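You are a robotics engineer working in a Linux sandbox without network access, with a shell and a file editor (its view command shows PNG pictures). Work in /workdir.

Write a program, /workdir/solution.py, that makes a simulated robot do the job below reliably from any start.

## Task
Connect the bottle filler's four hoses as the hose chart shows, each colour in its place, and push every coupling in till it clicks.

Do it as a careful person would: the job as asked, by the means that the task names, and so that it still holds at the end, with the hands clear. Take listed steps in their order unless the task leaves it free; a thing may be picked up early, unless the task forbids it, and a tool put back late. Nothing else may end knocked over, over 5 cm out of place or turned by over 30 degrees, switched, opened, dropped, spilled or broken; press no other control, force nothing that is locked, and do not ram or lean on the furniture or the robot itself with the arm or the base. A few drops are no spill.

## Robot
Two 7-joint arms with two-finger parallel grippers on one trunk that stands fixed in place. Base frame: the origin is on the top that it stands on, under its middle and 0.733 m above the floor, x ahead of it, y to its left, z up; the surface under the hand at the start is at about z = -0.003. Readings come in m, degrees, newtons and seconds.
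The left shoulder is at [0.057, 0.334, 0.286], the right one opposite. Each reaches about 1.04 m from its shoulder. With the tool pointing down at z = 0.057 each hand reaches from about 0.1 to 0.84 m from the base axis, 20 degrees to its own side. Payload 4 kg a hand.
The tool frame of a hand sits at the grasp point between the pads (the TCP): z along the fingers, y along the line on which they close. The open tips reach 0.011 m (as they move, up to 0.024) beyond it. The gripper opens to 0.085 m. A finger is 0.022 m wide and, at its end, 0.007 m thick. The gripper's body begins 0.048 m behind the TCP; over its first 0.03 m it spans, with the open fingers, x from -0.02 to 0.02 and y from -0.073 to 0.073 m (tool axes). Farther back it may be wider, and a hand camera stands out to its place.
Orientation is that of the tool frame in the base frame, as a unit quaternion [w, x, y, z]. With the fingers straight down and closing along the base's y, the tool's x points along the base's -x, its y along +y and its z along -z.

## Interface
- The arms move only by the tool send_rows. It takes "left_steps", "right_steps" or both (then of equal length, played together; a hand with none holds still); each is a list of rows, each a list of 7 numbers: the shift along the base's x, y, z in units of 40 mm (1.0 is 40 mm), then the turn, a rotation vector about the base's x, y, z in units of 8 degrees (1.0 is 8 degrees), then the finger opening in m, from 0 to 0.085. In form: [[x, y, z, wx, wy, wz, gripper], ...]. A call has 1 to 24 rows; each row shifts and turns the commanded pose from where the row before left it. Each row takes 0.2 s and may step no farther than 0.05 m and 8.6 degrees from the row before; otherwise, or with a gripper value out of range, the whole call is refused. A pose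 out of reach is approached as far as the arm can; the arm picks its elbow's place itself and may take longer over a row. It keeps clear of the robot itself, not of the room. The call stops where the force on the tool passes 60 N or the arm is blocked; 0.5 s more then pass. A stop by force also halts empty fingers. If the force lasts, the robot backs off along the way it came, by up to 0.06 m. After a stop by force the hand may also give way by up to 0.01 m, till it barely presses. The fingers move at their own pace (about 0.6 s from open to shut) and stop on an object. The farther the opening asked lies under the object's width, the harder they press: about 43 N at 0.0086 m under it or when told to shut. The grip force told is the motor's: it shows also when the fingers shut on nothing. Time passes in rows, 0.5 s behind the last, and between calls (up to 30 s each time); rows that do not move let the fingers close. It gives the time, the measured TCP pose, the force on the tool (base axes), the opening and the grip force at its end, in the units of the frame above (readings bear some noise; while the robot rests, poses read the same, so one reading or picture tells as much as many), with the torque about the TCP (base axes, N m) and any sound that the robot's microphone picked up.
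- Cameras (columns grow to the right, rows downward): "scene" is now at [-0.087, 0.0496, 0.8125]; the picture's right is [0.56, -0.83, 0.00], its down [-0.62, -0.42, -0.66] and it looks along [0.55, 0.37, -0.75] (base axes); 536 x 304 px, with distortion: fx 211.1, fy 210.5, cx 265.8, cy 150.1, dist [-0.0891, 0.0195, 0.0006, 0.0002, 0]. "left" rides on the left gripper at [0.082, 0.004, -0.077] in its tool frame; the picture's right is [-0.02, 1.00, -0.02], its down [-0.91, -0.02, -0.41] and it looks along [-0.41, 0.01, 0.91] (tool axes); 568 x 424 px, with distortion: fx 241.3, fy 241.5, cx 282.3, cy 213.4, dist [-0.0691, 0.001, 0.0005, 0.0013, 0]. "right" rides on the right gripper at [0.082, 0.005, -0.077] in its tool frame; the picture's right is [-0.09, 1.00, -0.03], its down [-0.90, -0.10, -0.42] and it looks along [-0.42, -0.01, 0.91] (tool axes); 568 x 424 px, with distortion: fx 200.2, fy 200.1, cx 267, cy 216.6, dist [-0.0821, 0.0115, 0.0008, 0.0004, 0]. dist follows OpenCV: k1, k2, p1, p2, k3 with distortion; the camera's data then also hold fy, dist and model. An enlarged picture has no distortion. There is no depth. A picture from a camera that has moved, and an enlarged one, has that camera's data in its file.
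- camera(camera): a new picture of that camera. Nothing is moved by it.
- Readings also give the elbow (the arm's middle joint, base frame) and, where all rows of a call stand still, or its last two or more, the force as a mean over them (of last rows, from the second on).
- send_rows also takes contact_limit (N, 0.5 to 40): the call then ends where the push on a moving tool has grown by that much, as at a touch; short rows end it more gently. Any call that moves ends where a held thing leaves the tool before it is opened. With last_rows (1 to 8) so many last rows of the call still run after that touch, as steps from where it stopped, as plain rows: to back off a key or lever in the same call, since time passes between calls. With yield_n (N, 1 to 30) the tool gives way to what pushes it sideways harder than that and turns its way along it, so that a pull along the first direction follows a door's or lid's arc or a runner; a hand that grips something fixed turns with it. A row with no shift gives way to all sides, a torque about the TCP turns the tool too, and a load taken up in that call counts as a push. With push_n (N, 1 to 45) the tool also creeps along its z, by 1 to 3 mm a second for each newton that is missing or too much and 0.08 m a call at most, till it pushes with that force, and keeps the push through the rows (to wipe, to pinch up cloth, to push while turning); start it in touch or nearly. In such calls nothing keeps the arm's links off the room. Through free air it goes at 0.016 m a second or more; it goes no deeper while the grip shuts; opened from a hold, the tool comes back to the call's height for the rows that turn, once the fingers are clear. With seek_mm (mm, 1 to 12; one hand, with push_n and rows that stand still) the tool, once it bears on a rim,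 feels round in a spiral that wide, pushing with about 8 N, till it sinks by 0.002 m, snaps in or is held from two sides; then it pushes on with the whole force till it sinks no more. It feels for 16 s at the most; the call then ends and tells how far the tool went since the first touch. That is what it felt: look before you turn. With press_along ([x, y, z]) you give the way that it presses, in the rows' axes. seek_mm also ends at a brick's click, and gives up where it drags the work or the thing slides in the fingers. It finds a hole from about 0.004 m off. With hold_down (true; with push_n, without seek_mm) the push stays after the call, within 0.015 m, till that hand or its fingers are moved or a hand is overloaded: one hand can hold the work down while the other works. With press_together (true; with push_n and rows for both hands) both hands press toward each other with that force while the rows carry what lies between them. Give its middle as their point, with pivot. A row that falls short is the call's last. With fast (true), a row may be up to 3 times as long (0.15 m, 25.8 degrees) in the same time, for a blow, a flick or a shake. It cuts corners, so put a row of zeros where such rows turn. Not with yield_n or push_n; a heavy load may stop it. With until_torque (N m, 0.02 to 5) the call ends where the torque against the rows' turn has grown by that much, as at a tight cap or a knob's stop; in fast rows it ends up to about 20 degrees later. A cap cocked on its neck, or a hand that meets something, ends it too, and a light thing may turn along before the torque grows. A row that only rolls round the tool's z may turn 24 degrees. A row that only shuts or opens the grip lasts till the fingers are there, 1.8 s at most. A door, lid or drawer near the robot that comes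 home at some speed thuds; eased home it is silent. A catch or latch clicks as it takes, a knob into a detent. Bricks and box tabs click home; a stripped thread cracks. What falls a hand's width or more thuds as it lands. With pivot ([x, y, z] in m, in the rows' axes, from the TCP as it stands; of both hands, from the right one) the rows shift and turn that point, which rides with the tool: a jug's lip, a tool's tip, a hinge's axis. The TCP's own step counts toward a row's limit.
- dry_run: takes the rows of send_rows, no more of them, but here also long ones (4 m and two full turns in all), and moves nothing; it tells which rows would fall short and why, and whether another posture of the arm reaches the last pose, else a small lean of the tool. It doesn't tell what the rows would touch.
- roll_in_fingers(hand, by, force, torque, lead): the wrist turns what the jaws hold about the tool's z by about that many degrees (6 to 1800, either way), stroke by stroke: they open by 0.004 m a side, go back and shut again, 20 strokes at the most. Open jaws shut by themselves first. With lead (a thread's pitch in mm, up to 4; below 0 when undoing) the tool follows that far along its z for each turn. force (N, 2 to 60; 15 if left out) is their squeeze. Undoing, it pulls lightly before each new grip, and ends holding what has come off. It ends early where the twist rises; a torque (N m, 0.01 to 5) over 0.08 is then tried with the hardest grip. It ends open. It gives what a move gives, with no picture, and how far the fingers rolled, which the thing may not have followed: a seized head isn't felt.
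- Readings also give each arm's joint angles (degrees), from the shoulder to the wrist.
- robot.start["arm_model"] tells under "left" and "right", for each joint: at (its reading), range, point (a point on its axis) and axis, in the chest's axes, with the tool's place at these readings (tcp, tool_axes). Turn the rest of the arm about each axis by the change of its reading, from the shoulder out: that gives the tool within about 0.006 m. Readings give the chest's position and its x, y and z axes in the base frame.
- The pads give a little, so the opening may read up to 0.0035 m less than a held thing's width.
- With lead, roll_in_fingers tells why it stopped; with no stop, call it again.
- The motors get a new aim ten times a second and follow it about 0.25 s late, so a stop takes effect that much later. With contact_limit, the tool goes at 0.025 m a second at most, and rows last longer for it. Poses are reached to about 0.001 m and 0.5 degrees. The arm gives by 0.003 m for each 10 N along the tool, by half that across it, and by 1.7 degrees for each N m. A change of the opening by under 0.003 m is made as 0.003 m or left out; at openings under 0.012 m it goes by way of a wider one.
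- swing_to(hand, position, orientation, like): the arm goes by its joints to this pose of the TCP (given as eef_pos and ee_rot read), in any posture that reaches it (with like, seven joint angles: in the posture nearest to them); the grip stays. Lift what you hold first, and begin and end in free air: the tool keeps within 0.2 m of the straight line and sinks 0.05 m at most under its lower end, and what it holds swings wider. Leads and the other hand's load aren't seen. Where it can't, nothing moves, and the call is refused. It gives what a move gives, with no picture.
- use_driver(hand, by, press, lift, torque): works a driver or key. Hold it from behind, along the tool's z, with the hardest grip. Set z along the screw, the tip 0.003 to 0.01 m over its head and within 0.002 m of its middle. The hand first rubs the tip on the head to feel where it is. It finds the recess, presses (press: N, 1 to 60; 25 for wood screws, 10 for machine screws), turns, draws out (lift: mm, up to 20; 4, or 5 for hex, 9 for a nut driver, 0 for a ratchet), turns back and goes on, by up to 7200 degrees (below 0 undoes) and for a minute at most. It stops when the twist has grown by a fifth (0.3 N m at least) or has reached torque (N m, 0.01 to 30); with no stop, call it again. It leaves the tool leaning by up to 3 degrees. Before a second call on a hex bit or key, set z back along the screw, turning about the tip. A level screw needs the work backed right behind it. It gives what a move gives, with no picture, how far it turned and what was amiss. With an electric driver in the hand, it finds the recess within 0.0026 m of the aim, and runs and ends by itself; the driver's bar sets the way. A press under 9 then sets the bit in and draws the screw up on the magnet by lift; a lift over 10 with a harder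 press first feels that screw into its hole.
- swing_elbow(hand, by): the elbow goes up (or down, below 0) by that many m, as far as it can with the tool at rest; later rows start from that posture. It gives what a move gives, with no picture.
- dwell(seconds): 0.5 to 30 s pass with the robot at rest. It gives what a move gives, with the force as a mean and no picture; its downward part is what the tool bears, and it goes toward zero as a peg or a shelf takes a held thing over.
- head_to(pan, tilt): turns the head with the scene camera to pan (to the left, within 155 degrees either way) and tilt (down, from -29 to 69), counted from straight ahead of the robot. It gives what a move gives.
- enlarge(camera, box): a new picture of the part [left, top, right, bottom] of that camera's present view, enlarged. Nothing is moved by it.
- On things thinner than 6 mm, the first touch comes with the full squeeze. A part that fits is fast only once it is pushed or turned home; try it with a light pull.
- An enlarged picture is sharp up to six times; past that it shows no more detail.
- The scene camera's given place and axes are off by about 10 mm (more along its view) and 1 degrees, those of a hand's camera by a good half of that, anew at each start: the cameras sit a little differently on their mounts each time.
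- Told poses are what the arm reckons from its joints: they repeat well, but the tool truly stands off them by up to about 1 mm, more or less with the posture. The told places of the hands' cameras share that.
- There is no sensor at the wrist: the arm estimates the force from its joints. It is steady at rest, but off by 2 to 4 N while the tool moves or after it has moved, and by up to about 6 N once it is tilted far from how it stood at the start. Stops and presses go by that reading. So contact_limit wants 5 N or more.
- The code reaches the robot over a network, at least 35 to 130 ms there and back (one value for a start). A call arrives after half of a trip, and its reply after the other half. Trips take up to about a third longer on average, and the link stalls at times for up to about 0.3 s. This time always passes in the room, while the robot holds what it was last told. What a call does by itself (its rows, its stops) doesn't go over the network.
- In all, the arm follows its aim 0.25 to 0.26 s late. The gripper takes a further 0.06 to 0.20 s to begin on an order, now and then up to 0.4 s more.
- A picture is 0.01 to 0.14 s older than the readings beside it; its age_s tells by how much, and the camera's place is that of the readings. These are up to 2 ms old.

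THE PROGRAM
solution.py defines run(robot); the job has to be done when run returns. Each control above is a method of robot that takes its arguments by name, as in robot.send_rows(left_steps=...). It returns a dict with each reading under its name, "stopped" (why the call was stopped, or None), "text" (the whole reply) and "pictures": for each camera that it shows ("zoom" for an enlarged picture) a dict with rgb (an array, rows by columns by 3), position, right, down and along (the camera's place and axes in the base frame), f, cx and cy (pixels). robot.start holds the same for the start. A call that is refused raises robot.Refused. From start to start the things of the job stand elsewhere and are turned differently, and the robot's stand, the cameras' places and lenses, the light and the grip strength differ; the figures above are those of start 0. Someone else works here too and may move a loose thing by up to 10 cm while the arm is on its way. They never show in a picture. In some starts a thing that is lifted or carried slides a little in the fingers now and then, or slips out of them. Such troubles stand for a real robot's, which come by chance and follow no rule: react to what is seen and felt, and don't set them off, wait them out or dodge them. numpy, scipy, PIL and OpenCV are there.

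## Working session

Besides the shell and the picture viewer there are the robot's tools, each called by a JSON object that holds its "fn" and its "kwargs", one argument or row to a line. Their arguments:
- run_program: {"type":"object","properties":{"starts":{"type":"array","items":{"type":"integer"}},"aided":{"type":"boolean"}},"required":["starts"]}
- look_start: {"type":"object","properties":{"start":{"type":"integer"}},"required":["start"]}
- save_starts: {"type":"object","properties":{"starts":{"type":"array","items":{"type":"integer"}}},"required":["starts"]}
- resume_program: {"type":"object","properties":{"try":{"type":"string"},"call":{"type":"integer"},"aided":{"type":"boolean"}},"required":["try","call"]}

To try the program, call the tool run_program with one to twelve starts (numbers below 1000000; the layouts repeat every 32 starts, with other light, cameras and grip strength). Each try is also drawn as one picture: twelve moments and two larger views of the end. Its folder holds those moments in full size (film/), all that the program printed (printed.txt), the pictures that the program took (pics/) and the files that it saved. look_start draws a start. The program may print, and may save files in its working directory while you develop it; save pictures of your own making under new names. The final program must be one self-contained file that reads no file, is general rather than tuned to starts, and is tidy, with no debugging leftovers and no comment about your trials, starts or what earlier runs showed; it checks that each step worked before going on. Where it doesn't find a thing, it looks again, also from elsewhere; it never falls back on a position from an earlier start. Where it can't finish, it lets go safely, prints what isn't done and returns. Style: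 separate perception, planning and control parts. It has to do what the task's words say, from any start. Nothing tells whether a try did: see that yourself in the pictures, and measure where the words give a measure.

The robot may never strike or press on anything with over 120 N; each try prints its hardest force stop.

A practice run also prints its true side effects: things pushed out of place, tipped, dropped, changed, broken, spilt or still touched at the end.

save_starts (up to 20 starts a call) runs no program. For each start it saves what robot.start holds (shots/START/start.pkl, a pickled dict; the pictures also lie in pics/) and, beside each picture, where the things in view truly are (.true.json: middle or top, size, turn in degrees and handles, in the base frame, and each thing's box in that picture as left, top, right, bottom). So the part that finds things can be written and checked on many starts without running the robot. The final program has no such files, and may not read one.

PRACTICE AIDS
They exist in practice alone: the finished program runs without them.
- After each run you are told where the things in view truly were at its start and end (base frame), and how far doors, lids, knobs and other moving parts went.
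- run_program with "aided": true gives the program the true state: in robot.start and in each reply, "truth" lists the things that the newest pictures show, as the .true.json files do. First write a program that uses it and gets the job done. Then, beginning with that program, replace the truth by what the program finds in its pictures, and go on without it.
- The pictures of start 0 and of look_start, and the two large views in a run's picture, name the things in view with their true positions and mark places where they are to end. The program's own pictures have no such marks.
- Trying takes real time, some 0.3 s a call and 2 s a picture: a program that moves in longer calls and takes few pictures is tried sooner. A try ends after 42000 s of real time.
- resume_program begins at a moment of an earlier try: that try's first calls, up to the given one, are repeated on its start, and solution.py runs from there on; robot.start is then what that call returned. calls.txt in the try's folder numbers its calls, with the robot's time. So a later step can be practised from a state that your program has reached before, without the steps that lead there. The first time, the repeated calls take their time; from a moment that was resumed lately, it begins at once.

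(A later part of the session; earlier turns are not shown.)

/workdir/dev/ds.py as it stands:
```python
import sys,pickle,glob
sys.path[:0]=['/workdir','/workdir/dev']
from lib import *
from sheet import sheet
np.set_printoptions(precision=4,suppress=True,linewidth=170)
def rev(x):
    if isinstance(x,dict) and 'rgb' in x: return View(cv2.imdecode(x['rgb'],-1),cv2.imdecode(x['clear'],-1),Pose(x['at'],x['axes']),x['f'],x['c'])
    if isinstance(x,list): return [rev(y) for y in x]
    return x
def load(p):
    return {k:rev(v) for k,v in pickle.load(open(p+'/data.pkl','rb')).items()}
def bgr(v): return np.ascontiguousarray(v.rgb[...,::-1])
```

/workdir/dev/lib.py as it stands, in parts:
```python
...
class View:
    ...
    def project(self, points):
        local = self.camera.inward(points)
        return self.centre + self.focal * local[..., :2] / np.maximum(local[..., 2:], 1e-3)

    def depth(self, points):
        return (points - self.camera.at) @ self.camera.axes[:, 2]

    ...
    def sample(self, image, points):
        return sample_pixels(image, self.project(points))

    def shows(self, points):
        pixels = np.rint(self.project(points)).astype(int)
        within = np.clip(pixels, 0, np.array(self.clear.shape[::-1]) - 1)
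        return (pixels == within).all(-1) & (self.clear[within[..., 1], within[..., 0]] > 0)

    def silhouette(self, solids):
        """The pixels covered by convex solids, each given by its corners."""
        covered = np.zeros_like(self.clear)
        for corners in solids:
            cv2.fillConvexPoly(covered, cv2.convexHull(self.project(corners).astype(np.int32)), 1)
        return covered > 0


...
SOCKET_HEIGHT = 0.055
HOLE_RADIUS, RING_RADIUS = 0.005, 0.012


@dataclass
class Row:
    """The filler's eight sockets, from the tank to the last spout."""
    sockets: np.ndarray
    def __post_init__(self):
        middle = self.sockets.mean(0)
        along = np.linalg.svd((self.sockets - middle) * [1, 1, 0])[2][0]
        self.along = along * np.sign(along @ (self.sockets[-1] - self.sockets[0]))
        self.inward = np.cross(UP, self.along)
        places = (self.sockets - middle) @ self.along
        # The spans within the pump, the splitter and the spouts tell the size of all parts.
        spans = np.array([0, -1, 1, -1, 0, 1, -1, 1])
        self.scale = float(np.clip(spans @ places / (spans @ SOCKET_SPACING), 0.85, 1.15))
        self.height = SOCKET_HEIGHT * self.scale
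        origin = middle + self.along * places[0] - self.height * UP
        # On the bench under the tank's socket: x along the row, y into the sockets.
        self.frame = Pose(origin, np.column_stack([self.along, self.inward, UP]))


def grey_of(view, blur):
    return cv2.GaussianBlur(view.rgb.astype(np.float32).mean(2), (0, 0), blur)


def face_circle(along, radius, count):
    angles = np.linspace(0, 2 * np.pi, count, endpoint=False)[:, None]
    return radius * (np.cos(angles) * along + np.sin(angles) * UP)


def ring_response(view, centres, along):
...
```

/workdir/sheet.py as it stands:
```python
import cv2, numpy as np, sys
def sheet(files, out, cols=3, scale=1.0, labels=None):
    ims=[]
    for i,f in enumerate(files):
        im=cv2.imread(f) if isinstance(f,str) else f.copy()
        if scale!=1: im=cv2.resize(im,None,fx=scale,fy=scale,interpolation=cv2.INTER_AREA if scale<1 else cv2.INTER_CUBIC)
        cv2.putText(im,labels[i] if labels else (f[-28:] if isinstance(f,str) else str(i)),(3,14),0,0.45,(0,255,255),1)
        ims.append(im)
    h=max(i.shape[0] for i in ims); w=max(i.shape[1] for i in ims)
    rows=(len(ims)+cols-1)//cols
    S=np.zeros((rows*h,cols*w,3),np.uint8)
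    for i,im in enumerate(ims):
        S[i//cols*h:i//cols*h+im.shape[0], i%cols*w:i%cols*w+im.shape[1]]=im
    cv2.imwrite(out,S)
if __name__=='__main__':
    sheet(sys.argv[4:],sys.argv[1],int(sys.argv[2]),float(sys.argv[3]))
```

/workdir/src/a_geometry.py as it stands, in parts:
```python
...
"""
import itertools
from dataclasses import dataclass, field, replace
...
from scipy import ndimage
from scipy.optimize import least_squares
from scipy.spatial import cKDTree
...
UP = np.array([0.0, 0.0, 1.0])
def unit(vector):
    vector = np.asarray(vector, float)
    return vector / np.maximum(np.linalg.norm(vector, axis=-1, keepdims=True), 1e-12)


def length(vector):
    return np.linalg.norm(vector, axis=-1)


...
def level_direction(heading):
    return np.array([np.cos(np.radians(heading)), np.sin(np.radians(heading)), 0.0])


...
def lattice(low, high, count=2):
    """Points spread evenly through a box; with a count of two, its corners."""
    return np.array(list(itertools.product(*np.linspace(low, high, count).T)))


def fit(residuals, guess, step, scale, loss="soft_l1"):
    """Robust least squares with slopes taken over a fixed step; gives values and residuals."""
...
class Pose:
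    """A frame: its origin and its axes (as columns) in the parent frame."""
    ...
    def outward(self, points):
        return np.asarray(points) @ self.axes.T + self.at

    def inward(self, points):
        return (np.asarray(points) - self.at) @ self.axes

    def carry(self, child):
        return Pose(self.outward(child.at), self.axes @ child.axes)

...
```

View /workdir/tmp/b.png

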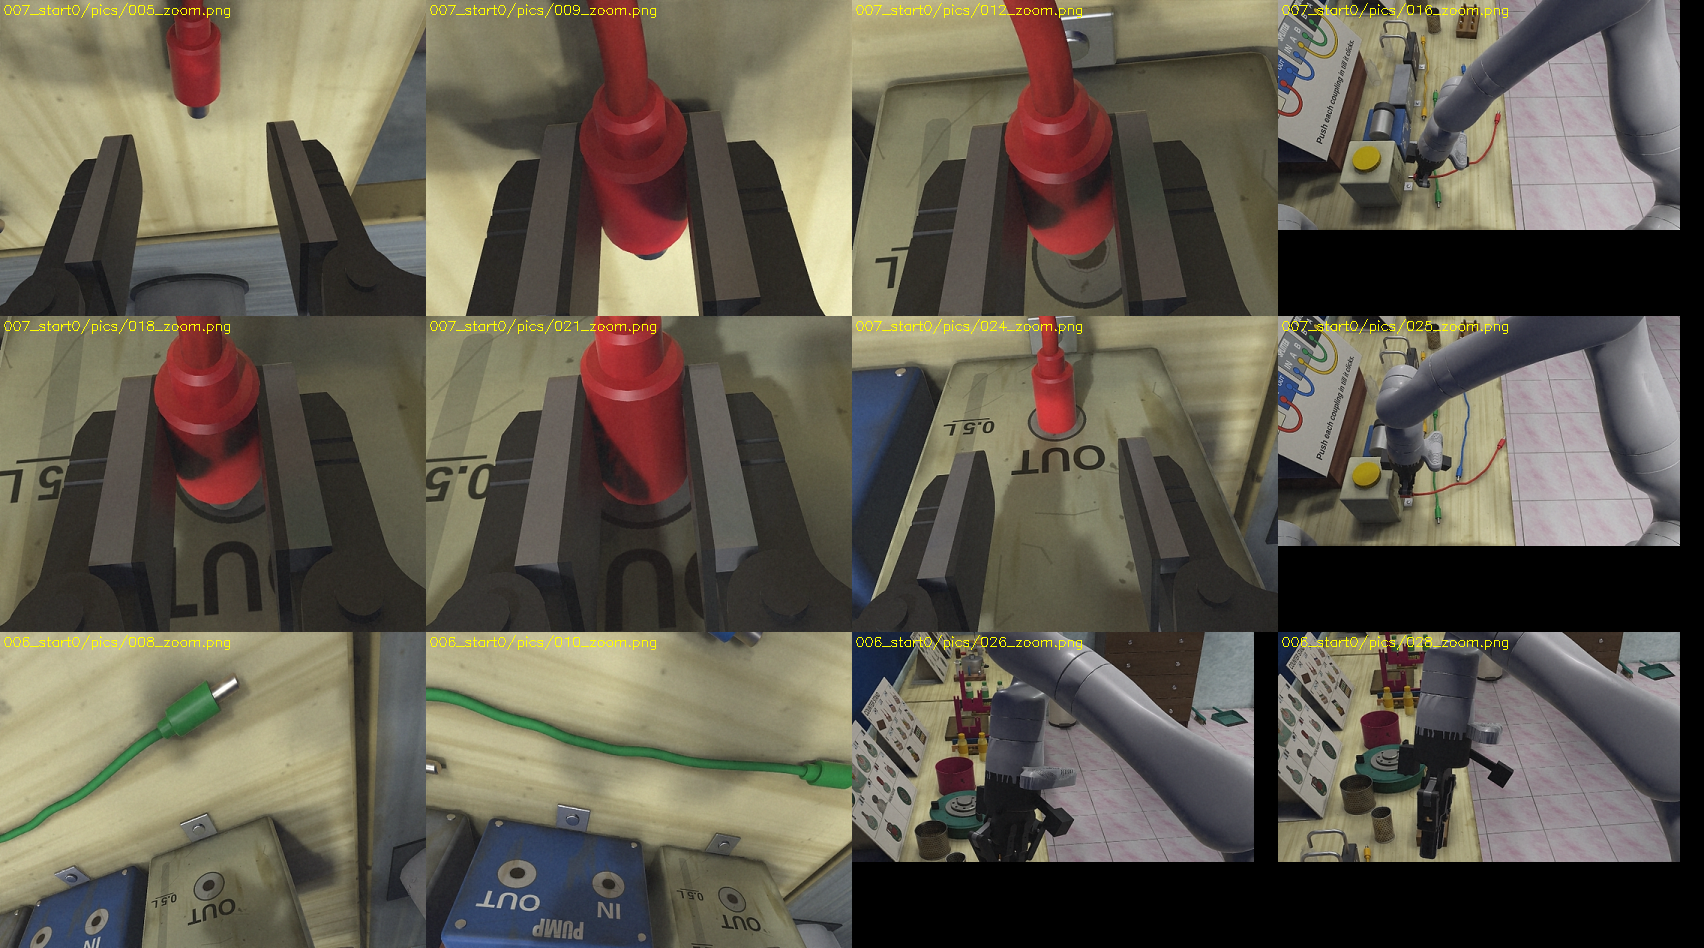

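```bash
cd /workdir && python3 - <<'EOF'
p='/workdir/src/c_1sockets.py'
s=open(p).read()
s=s.replace('''self.inward, UP]))

''','''self.inward, UP]))

    def housings(self):
        """Boxes (low corner, high corner) round the tank, pump, splitter and spouts, in the row's frame."""
        places = self.frame.inward(self.sockets)
        boxes = []
        for numbers, half_width, top in HOUSINGS:
            middle = places[numbers].mean(0) * [1, 1, 0]
            boxes.append(middle + self.scale * np.array([[-half_width, 0, 0], [half_width, 0.11, top]]))
        return np.array(boxes)

''',1)
s=s.replace('''0.005, 0.012
''','''0.005, 0.012
# Each housing's sockets, half width and height.
HOUSINGS = (([0], 0.058, 0.175), ([1, 2], 0.062, 0.112), ([3, 4, 5], 0.086, 0.112),
            ([6, 7], 0.068, 0.112))
PUMP = 1
''',1)
open(p,'w').write(s)
EOF
cat > src/c_2chart.py <<'EOF'
# ======================================================================================
# Perception: colours and the hose chart
# ======================================================================================

COLOURS = ("red", "blue", "yellow", "green")
# Where each colour lies from a pale ground, as (log red/green, log blue/green).
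TINTS = np.array([[1.0, 0.1], [-0.7, 0.7], [0.15, -1.1], [-0.8, -0.35]])


def chroma_of(view):
    logs = np.log(cv2.GaussianBlur(view.rgb.astype(np.float32), (0, 0), 0.8) + 6)
    return logs[..., [0, 2]] - logs[..., [1]]


class Palette:
    """The four hose colours as one camera sees them on one ground in this light."""

    def __init__(self, views, patch):
        samples = np.concatenate([chroma_of(view)[view.silhouette([patch]) & (view.clear > 0)]
                                  for view in views])
        ground = np.median(samples, 0)
        offsets = samples - ground
        self.tints = [ground + tint for tint in TINTS] + [ground, np.zeros(2)]
        for number, way in enumerate(unit(TINTS)):
            alike = offsets[(offsets @ way > 0.45) & (unit(offsets) @ way > 0.92)]
            if len(alike) > 60:
                self.tints[number] = ground + np.median(alike[alike @ way >= np.median(alike @ way)], 0)

    def masks(self, view):
        chroma = chroma_of(view)
        nearest = np.argmax([chroma @ tint - tint @ tint / 2 for tint in np.float32(self.tints)], 0)
        return {colour: (nearest == number) & (view.clear > 0) for number, colour in enumerate(COLOURS)}


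def chart_patch(row):
    """Corners of the space behind the filler in which its chart stands."""
    return row.frame.outward(lattice([0.01, 0.27, 0.11], [0.48, 0.28, 0.36]))


def read_chart(view, row):
    """The colour that the chart gives to each socket, in the row's order; None if unclear.

    A line drawn along the chart just under the housings cuts each hose twice, in the
    order of their sockets. Many lines are tried, and those that do so vote.
    """
    patch = chart_patch(row)
    masks = Palette([view], (patch + patch.mean(0)) / 2).masks(view)
    labels = sum((number + 1) * mask.astype(np.uint8) for number, mask in enumerate(masks.values()))
    across = np.arange(-0.24, 0.24, 0.001)[:, None]
    votes = Counter()
    for height, slope in itertools.product(np.arange(-0.12, 0.12, 0.002), np.arange(-0.12, 0.13, 0.02)):
        pixels = view.project(patch.mean(0) + across * (row.along + slope * UP) + height * UP)
        line = ndimage.map_coordinates(labels, pixels.T[::-1], order=0)
        cuts = tuple(COLOURS[label - 1] for label, run in itertools.groupby(line)
                     if label and 3 <= len(list(run)) <= 16)
        if sorted(cuts) == sorted(COLOURS * 2):
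            votes[cuts] += 1
    for reading, count in votes.most_common(1):
        if count >= max(5, 0.7 * sum(votes.values())):
            return reading
    return None


EOF
cat > src/c_3hoses.py <<'EOF'
# ======================================================================================
# Perception: hoses and their couplings
# ======================================================================================

BARREL_RADIUS, BARREL_HALF = 0.0085, 0.013
NECK_RADIUS, NECK_END = 0.0055, 0.021
STEM_LENGTH = 0.016
HOSE_RADIUS, HOSE_LENGTH = 0.003, 0.31


@dataclass(eq=False)
class Coupling:
    """A hose end: the middle of its barrel and the way that its stem points."""
    colour: str
    at: np.ndarray
    ahead: np.ndarray

    @property
    def frame(self):
        side = unit(np.cross(UP + [1e-6, 0, 0], self.ahead))
        return Pose(self.at, np.column_stack([self.ahead, side, np.cross(self.ahead, side)]))


def lathe(profile):
    """Points on circles round the x axis, from (place, radius) pairs."""
    angles = np.linspace(0, 2 * np.pi, 32, endpoint=False)
    return np.array([[place, radius * np.cos(angle), radius * np.sin(angle)]
                     for place, radius in profile for angle in angles])


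BARREL = lathe([(side * (BARREL_HALF - bevel), BARREL_RADIUS - 0.001 + bevel)
                for side in (-1, 1) for bevel in (0.0, 0.001)])
NECK = lathe([(-BARREL_HALF, NECK_RADIUS + 0.0012), (-NECK_END - 0.002, NECK_RADIUS + 0.0012)])


class Sight:
    """What one view tells of one colour."""

    def __init__(self, view, masks, colour, row):
        self.view = view
        own = masks[colour]
        doubtful = np.any([mask for other, mask in masks.items() if other != colour], 0) | (view.clear == 0)
        if colour == "blue":
            pump = view.silhouette([row.frame.outward(lattice(*row.housings()[PUMP] + [[-0.003], [0.003]]))])
            own, doubtful = own & ~pump, doubtful | (own & pump)
        own = cv2.morphologyEx(cv2.medianBlur(own.astype(np.uint8), 3), cv2.MORPH_CLOSE, np.ones((3, 3)))
        inside, outside = (cv2.distanceTransform(part, cv2.DIST_L2, 5) for part in (own, 1 - own))
        self.inset = cv2.GaussianBlur(np.where(own, inside - 0.5, 0.5 - np.minimum(outside, 200)), (0, 0), 0.7)
        self.doubtful = cv2.dilate(doubtful.astype(np.uint8), np.ones((5, 5)))

    def depth_inside(self, points):
        """How far inside the colour's outline the points are seen, in metres."""
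        return self.view.sample(self.inset, points) * self.view.depth(points) / self.view.focal

    def judges(self, points):
        return self.view.shows(points) & (self.view.sample(self.doubtful, points) < 0.5)

    def middle_rays(self):
        ridge = (self.inset > 0.8) & (self.inset > cv2.dilate(self.inset, np.ones((3, 3))) - 0.35)
        return self.view.rays(np.argwhere(ridge)[:, ::-1])

    def outline(self, coupling, scale):
        """Points of the barrel, in its own frame, on the part of its outline that can be judged."""
        frame = coupling.frame
        pixels = self.view.project(frame.outward(scale * BARREL)).astype(np.float32)
        hull = cv2.convexHull(pixels, returnPoints=False).ravel()
        hull = np.append(hull, hull[0])
        way = np.concatenate([[0], np.cumsum(length(np.diff(pixels[hull], axis=0)))])
        stops = np.linspace(0, way[-1], 48, endpoint=False)
        points = np.column_stack([np.interp(stops, way, column) for column in scale * BARREL[hull].T])
        neck = cv2.convexHull(self.view.project(frame.outward(scale * NECK)).astype(np.float32))
        free = [cv2.pointPolygonTest(neck, pixel.tolist(), False) < 0
                for pixel in self.view.project(frame.outward(points))]
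        return points[np.array(free) & self.judges(frame.outward(points))]


def fit_coupling(guess, sights, scale, leeway=(0.01, 0.01, 0.01, 20.0, 20.0)):
    """Lays a coupling's outline onto the pictures; gives it and the share of outline that fits.

    Leeway tells how far the guess may be off: along, beside and above it, in pitch and in heading.
    """
    start, units = guess.frame, np.array([0.001, 0.001, 0.001, 3.0, 3.0])
    values, misses = np.zeros(5), np.zeros(0)

    def frame_of(values):
        change = values * units
        return start.carry(Pose(change[:3], Rotation.from_rotvec([0, *change[3:]], degrees=True).as_matrix()))

    def residuals(values):
        frame = frame_of(values)
        return np.concatenate([sight.depth_inside(frame.outward(outline)) / 0.001
                               for sight, outline in zip(sights, outlines)] + [values * units / leeway])

    found = guess
    for softness in (2.0, 0.7, 0.5):
        outlines = [sight.outline(found, scale) for sight in sights]
        values, misses = fit(residuals, values, 0.15, softness, "cauchy")
        found = Coupling(guess.colour, frame_of(values).at, frame_of(values).axes[:, 0])
    return found, np.sum(np.abs(misses[:-5]) < 1.0) / max(len(misses) - 5, 20)


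def trace_hose(sights, row):
    """Points along the middle of a hose, and its radius there, where the views agree."""
    heights = row.frame.at[2] + np.arange(-0.09, 0.15, 0.0012)
    points, radii = [], []
    for sight in sights:
        rays, eye = sight.middle_rays(), sight.view.camera.at
        rays = rays[::max(2, len(rays) // 800), None]
        tries = eye + rays * ((heights - eye[2]) / np.minimum(rays[..., 2], -0.1))[..., None]
        others = [other for other in sights if other is not sight]
        inside = np.array([other.depth_inside(tries) for other in others])
        shown = np.array([other.view.shows(tries) for other in others])
        agrees = shown & (inside > 0.0005)
        denies = np.array([other.judges(tries) for other in others]) & (inside < -0.0015)
        along, into, up = np.moveaxis(row.frame.inward(tries), -1, 0)
        possible = (along > -0.25) & (along < 0.65) & ((up > -0.002) | (into < -0.27) | (along < -0.1))
        score = np.where(possible, (inside * agrees).sum(0) - denies.sum(0), -1.0)
        best = np.arange(len(tries)), score.argmax(1)
        good = score[best] > 0
        radius = np.minimum(np.where(agrees, inside, 1.0).min(0)[best], sight.depth_inside(tries[best]))
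        points.append(tries[best][good])
        radii.append(radius[good])
    points, radii = np.concatenate(points), np.concatenate(radii)
    crowded = cKDTree(points).query_ball_point(points, 0.005, return_length=True) >= 4
    return points[crowded], radii[crowded]


def find_couplings(colour, points, radii, sights, scale):
    """The couplings of one colour: thick places of its hose that have a barrel's outline."""
    ways = np.array([level_direction(heading) * np.cos(pitch) + UP * np.sin(pitch)
                     for heading in range(0, 360, 10) for pitch in np.radians(np.arange(-80, 41, 20))])
    places = scale * np.array([-0.034, -0.026, -0.017, -0.006, 0.006, 0.02, 0.026])
    widths = scale * np.array([0.003, 0.003, 0.005, 0.007, 0.007, -0.003, -0.003])
    found, thick = [], radii > 0.62 * scale * BARREL_RADIUS
    for _ in range(6):
        if not thick.any():
            break
        distance = length(points - points[np.argmax(radii * thick)])
        at = points[thick & (distance < 0.015)].mean(0)
        thick &= distance > 0.025
        spine = at + ways[:, None] * places[:, None]
        score = sum((np.minimum((sight.depth_inside(spine) - widths) * np.sign(widths), 0)
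                     * sight.judges(spine)).sum(1) for sight in sights) - 0.004 * np.abs(ways[:, 2])
        coupling, match = fit_coupling(Coupling(colour, at, ways[np.argmax(score)]), sights, scale)
        if match > 0.5 and all(length(coupling.at - other.at) > 0.014 for _, other in found):
            found.append((match, coupling))
    return [coupling for _, coupling in sorted(found, key=lambda entry: -entry[0])[:2]]


class Survey:
    """All hoses as they lie now, from views of several standpoints."""

    def __init__(self, views, palette, row):
        masks = [palette.masks(view) for view in views]
        self.points, self.radii, self.couplings = {}, {}, []
        for colour in COLOURS:
            sights = [Sight(view, mask, colour, row) for view, mask in zip(views, masks)]
            points, radii = trace_hose(sights, row)
            self.points[colour], self.radii[colour] = points, np.maximum(radii, HOSE_RADIUS)
            self.couplings += find_couplings(colour, points, radii, sights, row.scale)


EOF
sed -i 's/^import itertools$/import itertools\nfrom collections import Counter/' src/a_geometry.py
cat src/[a-z]_*.py > dev/lib.py
cat >> dev/ds.py <<'EOF'
BGR=dict(red=(0,0,255),blue=(255,120,0),yellow=(0,220,255),green=(0,200,0))
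def plan_picture(S,row,k=900):
    im=np.full((int(0.72*k),int(0.9*k),3),40,np.uint8)
    P=lambda p:(int((p[0]+0.2)*k),int((0.08-p[1])*k)); Q=lambda p:(int((p[0]+0.2)*k),int((0.66-p[2])*k))
    for lo,hi in row.housings(): cv2.rectangle(im,P(lo),P(hi),(150,150,150))
    for s in row.frame.inward(row.sockets): cv2.circle(im,P(s),3,(255,255,255))
    cv2.line(im,Q([-1,0,0]),Q([1,0,0]),(120,120,120)); cv2.line(im,P([-1,-.31]),P([1,-.31]),(80,80,80))
    for c in COLOURS:
        for p in row.frame.inward(S.points[c]): cv2.circle(im,P(p),1,BGR[c],-1); cv2.circle(im,Q(p),1,BGR[c],-1)
    for c in S.couplings:
        a,b=row.frame.inward([c.at,c.at+0.035*c.ahead])
        for F in (P,Q): cv2.circle(im,F(a),int(.008*k),BGR[c.colour]); cv2.line(im,F(a),F(b),(255,255,255))
    return im
EOF
cat > tmp/t.py <<'EOF'
import sys; sys.path.insert(0,'/workdir/dev')
from ds import *
import time,lib
A=[]
of=lib.fit_coupling
def ff(*a,**k):
    c,m=of(*a,**k); c.match=m
    if m<=0.5: print('  reject',c.colour,c.at,m)
    return c,m
lib.fit_coupling=ff
for s in (161,162,179,189):
    D=load(f'runs/014_start{s}'); row=Row(D['sockets']); t=time.time()
    pal=Palette(D['survey'],row.frame.outward(lattice([-0.1,-0.3,0],[0.6,-0.025,0.001])))
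    S=Survey(D['survey'],pal,row); print(s,time.time()-t,row.scale,[len(p) for p in S.points.values()])
    for c in S.couplings:
        T=np.array([t['centre'] for t in D['truth'].values() if t['name']==c.colour+' hose coupling']); T=T[np.argmin(length(T-c.at))]
        print('  ',c.colour,round(c.match,2),(1000*c.frame.inward(T)).round(1),'pitch',round(np.degrees(c.ahead[2]),1),'z',round(1000*row.frame.inward(c.at)[2],1))
    A.append(plan_picture(S,row))
sheet(A,'tmp/b.png',2,1)
EOF
python3 tmp/t.py
```

```text
161 0.9406626224517822 0.9610775347397785 [1134, 1090, 1032, 901]
   red 0.96 [ 1.5 -0.2 -0.4] pitch -1.6 z 9.4
   red 0.88 [ 3.   0.3 -0.6] pitch -9.5 z 10.0
   blue 0.7 [ 3.   0.2 -0.8] pitch -1.4 z 10.8
   blue 0.64 [ 4.   0.  -1.1] pitch -13.7 z 10.9
   yellow 0.79 [ 3.2  0.6 -0.1] pitch -6.5 z 9.4
   green 1.0 [ 2.1 -1.2 -1.4] pitch 5.6 z 12.1
   green 0.84 [ 2.8 -0.4 -0.1] pitch -8.6 z 9.4
162 0.9327917098999023 0.9327919149496374 [1182, 1136, 1257, 1061]
   red 0.8 [3.1 0.1 0.6] pitch -2.8 z 8.7
   red 0.77 [ 1.6  0.6 -0.8] pitch 3.8 z 9.9
   blue 0.59 [ 3.4 -0.3  0.3] pitch -7.6 z 9.2
   blue 0.57 [ 3.1  0.4 -2.2] pitch -8.2 z 11.8
   yellow 0.83 [ 3.9  0.2 -0.4] pitch -7.0 z 10.0
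   yellow 0.67 [ -76.9   35.1 -138. ] pitch -40.7 z 51.7
   green 0.65 [ 0.3  0.6 -1.1] pitch 5.0 z 10.2
   green 0.63 [3.  0.2 0.2] pitch -11.6 z 9.6
179 0.7900598049163818 0.9886876791960326 [1129, 1064, 1227, 553]
   red 0.92 [ 2.8 -0.7  0.3] pitch -2.4 z 8.4
   red 0.9 [ 1.1 -0.8  0.2] pitch 5.0 z 8.3
   blue 0.83 [ 3.8  0.7 -1. ] pitch -1.5 z 9.7
   blue 0.61 [ 1.1 -0.6 -0.4] pitch 8.9 z 8.8
   yellow 0.77 [ 3.1  0.1 -0.3] pitch -8.7 z 10.4
   yellow 0.7 [ 2.  -0.6 -0.5] pitch 4.5 z 8.9
   green 0.76 [ 3.7  0.3 -1. ] pitch -17.3 z 11.6
189 0.8624708652496338 0.9317074934082404 [1074, 948, 1100, 899]
   red 1.0 [2.  0.6 0.9] pitch -7.7 z 9.4
   red 0.98 [ 1.1 -0.2  0.5] pitch -5.0 z 8.6
   blue 0.69 [ 2.2 -0.2  0.6] pitch -3.4 z 9.6
   blue 0.62 [ 2.8  0.1 -0.8] pitch -12.0 z 10.4
   yellow 0.75 [ 2.5 -0.1  0.3] pitch -3.0 z 8.9
   green 0.9 [2.3 0.  0.7] pitch -0.0 z 9.3
   green 0.82 [ 2.6  0.7 -0.3] pitch -5.6 z 9.6
```

View /workdir/tmp/b.png

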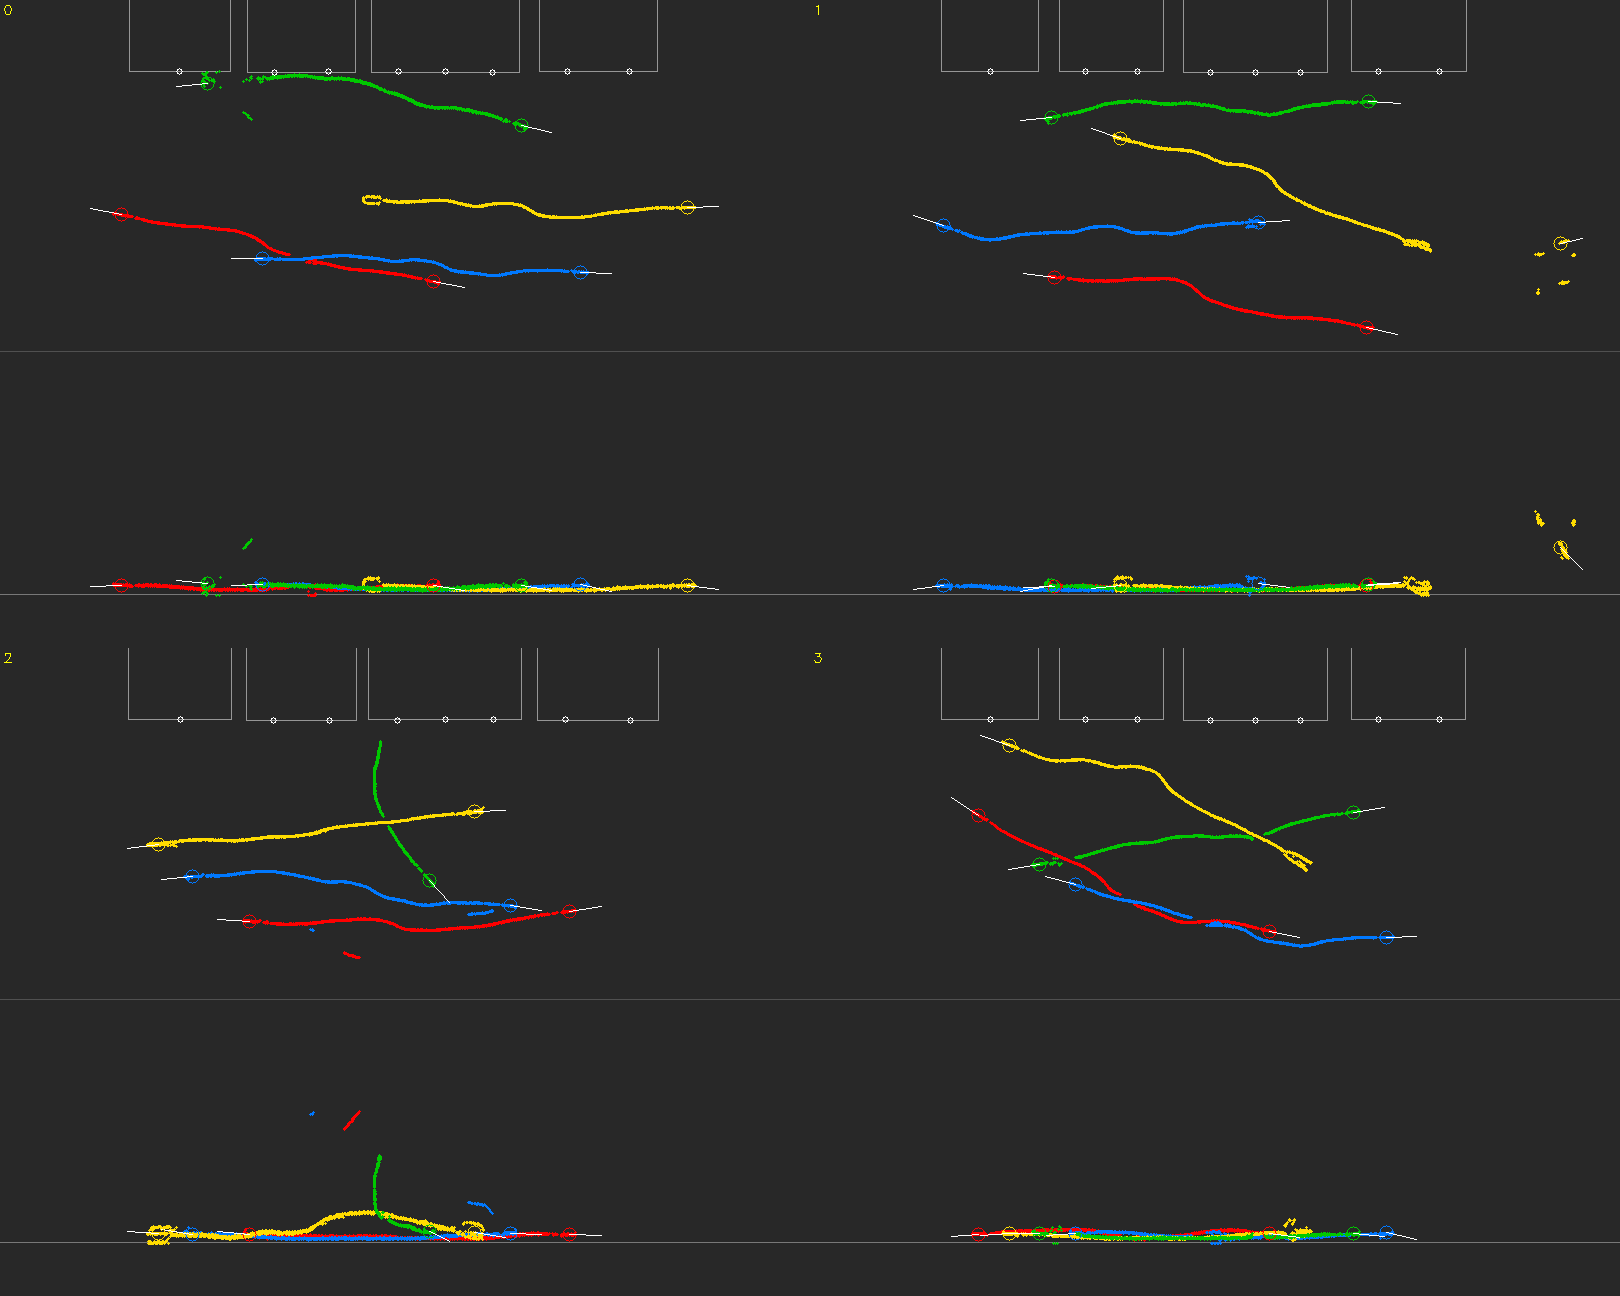

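```bash
cd /workdir && cat > tmp/m.py <<'EOF'
import sys; sys.path.insert(0,'/workdir/dev')
from ds import *
A=[]
for s in (161,162,179,189):
    D=load(f'runs/014_start{s}'); row=Row(D['sockets'])
    pal=Palette(D['survey'],row.frame.outward(lattice([-0.1,-0.3,0],[0.6,-0.025,0.001])))
    M=[pal.masks(v) for v in D['survey']]
    for col in ('yellow','blue'):
      for t in [t for t in D['truth'].values() if t['name']==col+' hose coupling']:
        for v,m in zip(D['survey'],M):
            si=Sight(v,m,col,row); p=v.project(np.array(t['centre'])); k=150/(0.06*v.focal/v.depth(np.array(t['centre'])))
            W=np.array([[k,0,75-k*p[0]],[0,k,55-k*p[1]]]); im=cv2.warpAffine(bgr(v),W,(150,110),flags=cv2.INTER_CUBIC); ins=cv2.warpAffine(si.inset,W,(150,110))
            cs,_=cv2.findContours((ins>0).astype(np.uint8),cv2.RETR_LIST,cv2.CHAIN_APPROX_NONE); cv2.drawContours(im,cs,-1,(255,0,255),1); A.append(im)
sheet(A,'tmp/b.png',12,1,['']*len(A))
EOF
python3 tmp/m.py
```

```text
(no output)
```

View /workdir/tmp/b.png

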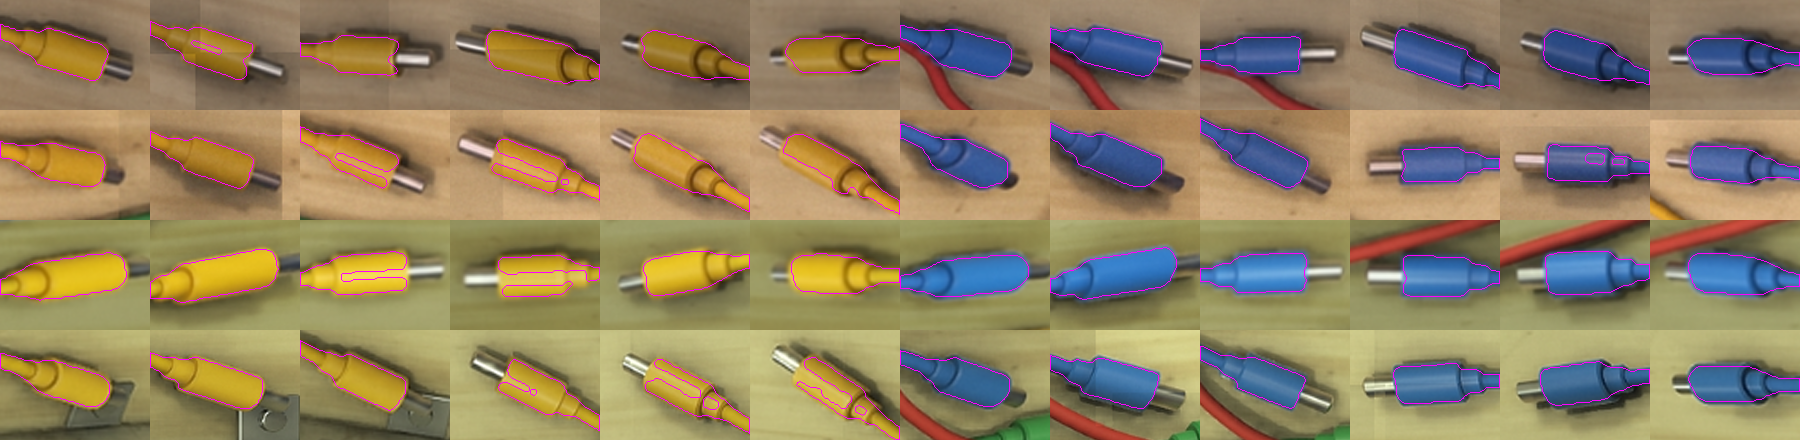

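```bash
cd /workdir && python3 - <<'EOF'
p='/workdir/src/c_2chart.py'
s=open(p).read()
a=s.index('class Palette'); b=s.index('def chart_patch')
s=s[:a]+'''def chroma_within(views, patch):
    return np.concatenate([chroma_of(view)[view.silhouette([patch]) & (view.clear > 0)] for view in views])


class Palette:
    """The four hose colours as one camera sees them on one ground in this light."""

    def __init__(self, views, ground_patch, grey_patch):
        samples = chroma_within(views, ground_patch)
        self.ground = np.median(samples, 0)
        self.grey = np.median(chroma_within(views, grey_patch), 0)
        self.tints = self.ground + TINTS
        offsets = samples - self.ground
        for number, way in enumerate(unit(TINTS)):
            alike = offsets[(offsets @ way > 0.45) & (unit(offsets) @ way > 0.92)]
            if len(alike) > 60:
                purest = alike[alike @ way >= np.median(alike @ way)]
                self.tints[number] = self.ground + np.median(purest, 0)

    def masks(self, view):
        chroma = chroma_of(view)

        def share_from(origin):
            ways = self.tints - origin
            return (chroma - origin) @ np.float32(ways.T / length(ways) ** 2)

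        shares = share_from(self.ground)
        is_tint = (shares > 0.3) & (shares == shares.max(-1, keepdims=True)) & (share_from(self.grey) > 0.4)
        return {colour: is_tint[..., number] & (view.clear > 0) for number, colour in enumerate(COLOURS)}


def bench_palette(views, row):
    splitter_face = row.housings()[SPLITTER] * [1, 0, 1]
    return Palette(views, row.frame.outward(lattice([-0.08, -0.3, 0], [0.58, -0.025, 0])),
                   row.frame.outward(lattice(*splitter_face)))


'''+s[b:]
s=s.replace('''    masks = Palette([view], (patch + patch.mean(0)) / 2).masks(view)''','''    paper = 0.8 * patch + 0.2 * patch.mean(0)
    masks = Palette([view], paper, paper).masks(view)''')
open(p,'w').write(s)
p='/workdir/src/c_1sockets.py'
s=open(p).read().replace("PUMP = 1\n","PUMP, SPLITTER = 1, 2\n"); open(p,'w').write(s)
p='/workdir/src/c_3hoses.py'
s=open(p).read()
s=s.replace('''    crowded = cKDTree(points).query_ball_point(points, 0.005, return_length=True) >= 4
    return points[crowded], radii[crowded]
''','''    keep = strands(points, row)
    return points[keep], radii[keep]


def strands(points, row):
    """Marks the points that form long strands, or lie on the bench next to one."""
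    tree = cKDTree(points)
    keep = np.zeros(len(points), bool)
    crowded = tree.query_ball_point(points, 0.005, return_length=True) >= 4
    if not crowded.any():
        return keep
    groups = np.zeros(len(points), int)
    groups[crowded] = fclusterdata(points[crowded], 0.012, "distance")
    for group in range(1, groups.max() + 1):
        keep[groups == group] = length(np.ptp(points[groups == group], axis=0)) > 0.065
    beside = cKDTree(points[keep]).query(points)[0] < 0.12
    return keep | (crowded & beside & (row.frame.inward(points)[:, 2] < 0.025))
''')
open(p,'w').write(s)
p='/workdir/src/a_geometry.py'
s=open(p).read().replace("from scipy.optimize","from scipy.cluster.hierarchy import fclusterdata\nfrom scipy.optimize"); open(p,'w').write(s)
EOF
cat src/[a-z]_*.py > dev/lib.py
sed -i "s/pal=Palette(D\['survey'\].*$/pal=bench_palette(D['survey'],row)/" tmp/t.py tmp/m.py; python3 tmp/t.py; python3 tmp/m.py
```

```text
161 1.041736364364624 0.9610775347397785 [1079, 1126, 977, 853]
   red 1.0 [ 1.4 -0.1 -0.7] pitch 0.2 z 9.7
   red 0.98 [ 2.5  0.5 -0.8] pitch -2.0 z 9.8
   blue 0.98 [ 2.6 -0.4 -0.4] pitch -1.3 z 10.4
   blue 0.89 [ 2.9 -0.  -0.5] pitch -5.5 z 9.7
   yellow 1.0 [ 2.9  0.4 -0.4] pitch -2.3 z 9.4
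   yellow 0.94 [ 2.6 -0.2 -0.7] pitch -0.5 z 9.7
   green 0.98 [ 2.7 -0.2 -0.3] pitch 1.1 z 9.1
   green 0.96 [ 1.9 -1.6 -1.7] pitch 7.0 z 12.4
162 0.9481503963470459 0.9327919149496374 [1114, 998, 1066, 864]
   red 0.98 [ 3.  -0.1  0.3] pitch -1.2 z 8.9
   red 0.97 [ 1.3  0.7 -0.5] pitch 4.5 z 9.5
   blue 0.8 [ 2.3  0.5 -0.6] pitch -8.2 z 10.1
   blue 0.8 [ 2.7 -0.4  0.7] pitch -1.4 z 8.6
   yellow 0.98 [ 3.2  0.1 -0.3] pitch -1.2 z 9.5
   yellow 0.94 [-0.4  0.2 -0.2] pitch 0.7 z 9.3
   green 0.98 [-0.5  0.9 -0.6] pitch 3.2 z 9.8
   green 0.95 [ 3.2 -0.2 -0.3] pitch -4.8 z 9.8
179 0.8836698532104492 0.9886876791960326 [1129, 1270, 1105, 565]
   red 0.98 [ 2.6 -0.6  0.2] pitch 0.6 z 8.4
   red 0.97 [ 1.  -0.7  0.4] pitch 0.2 z 8.2
   blue 0.98 [ 3.1  0.6 -0.6] pitch -1.4 z 9.3
   blue 0.78 [ 1.1 -0.7 -0.7] pitch 5.3 z 9.2
   yellow 0.9 [ 1.1 -0.2 -0.1] pitch 4.5 z 8.6
   yellow 0.82 [ 1.9  0.6 -0.1] pitch -7.8 z 9.9
   green 0.93 [ 2.5  0.1 -0.4] pitch -8.4 z 10.4
189 0.942758321762085 0.9317074934082404 [1035, 1087, 1098, 979]
   red 1.0 [1.9 0.3 0.9] pitch -5.9 z 9.3
   red 0.99 [ 1.  -0.2  0.4] pitch -3.6 z 8.7
   blue 0.99 [ 2.  -0.2  0.7] pitch -5.0 z 9.5
   blue 0.91 [ 1.9  0.3 -0. ] pitch -5.4 z 9.2
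   yellow 1.0 [ 1.9 -0.2  0.1] pitch 1.4 z 8.9
   yellow 0.98 [ 2.4 -0.1  1. ] pitch -4.3 z 9.2
   green 1.0 [ 2.3 -0.3  0.4] pitch 0.8 z 9.6
   green 1.0 [1.7 0.5 0.3] pitch 0.5 z 8.8
```

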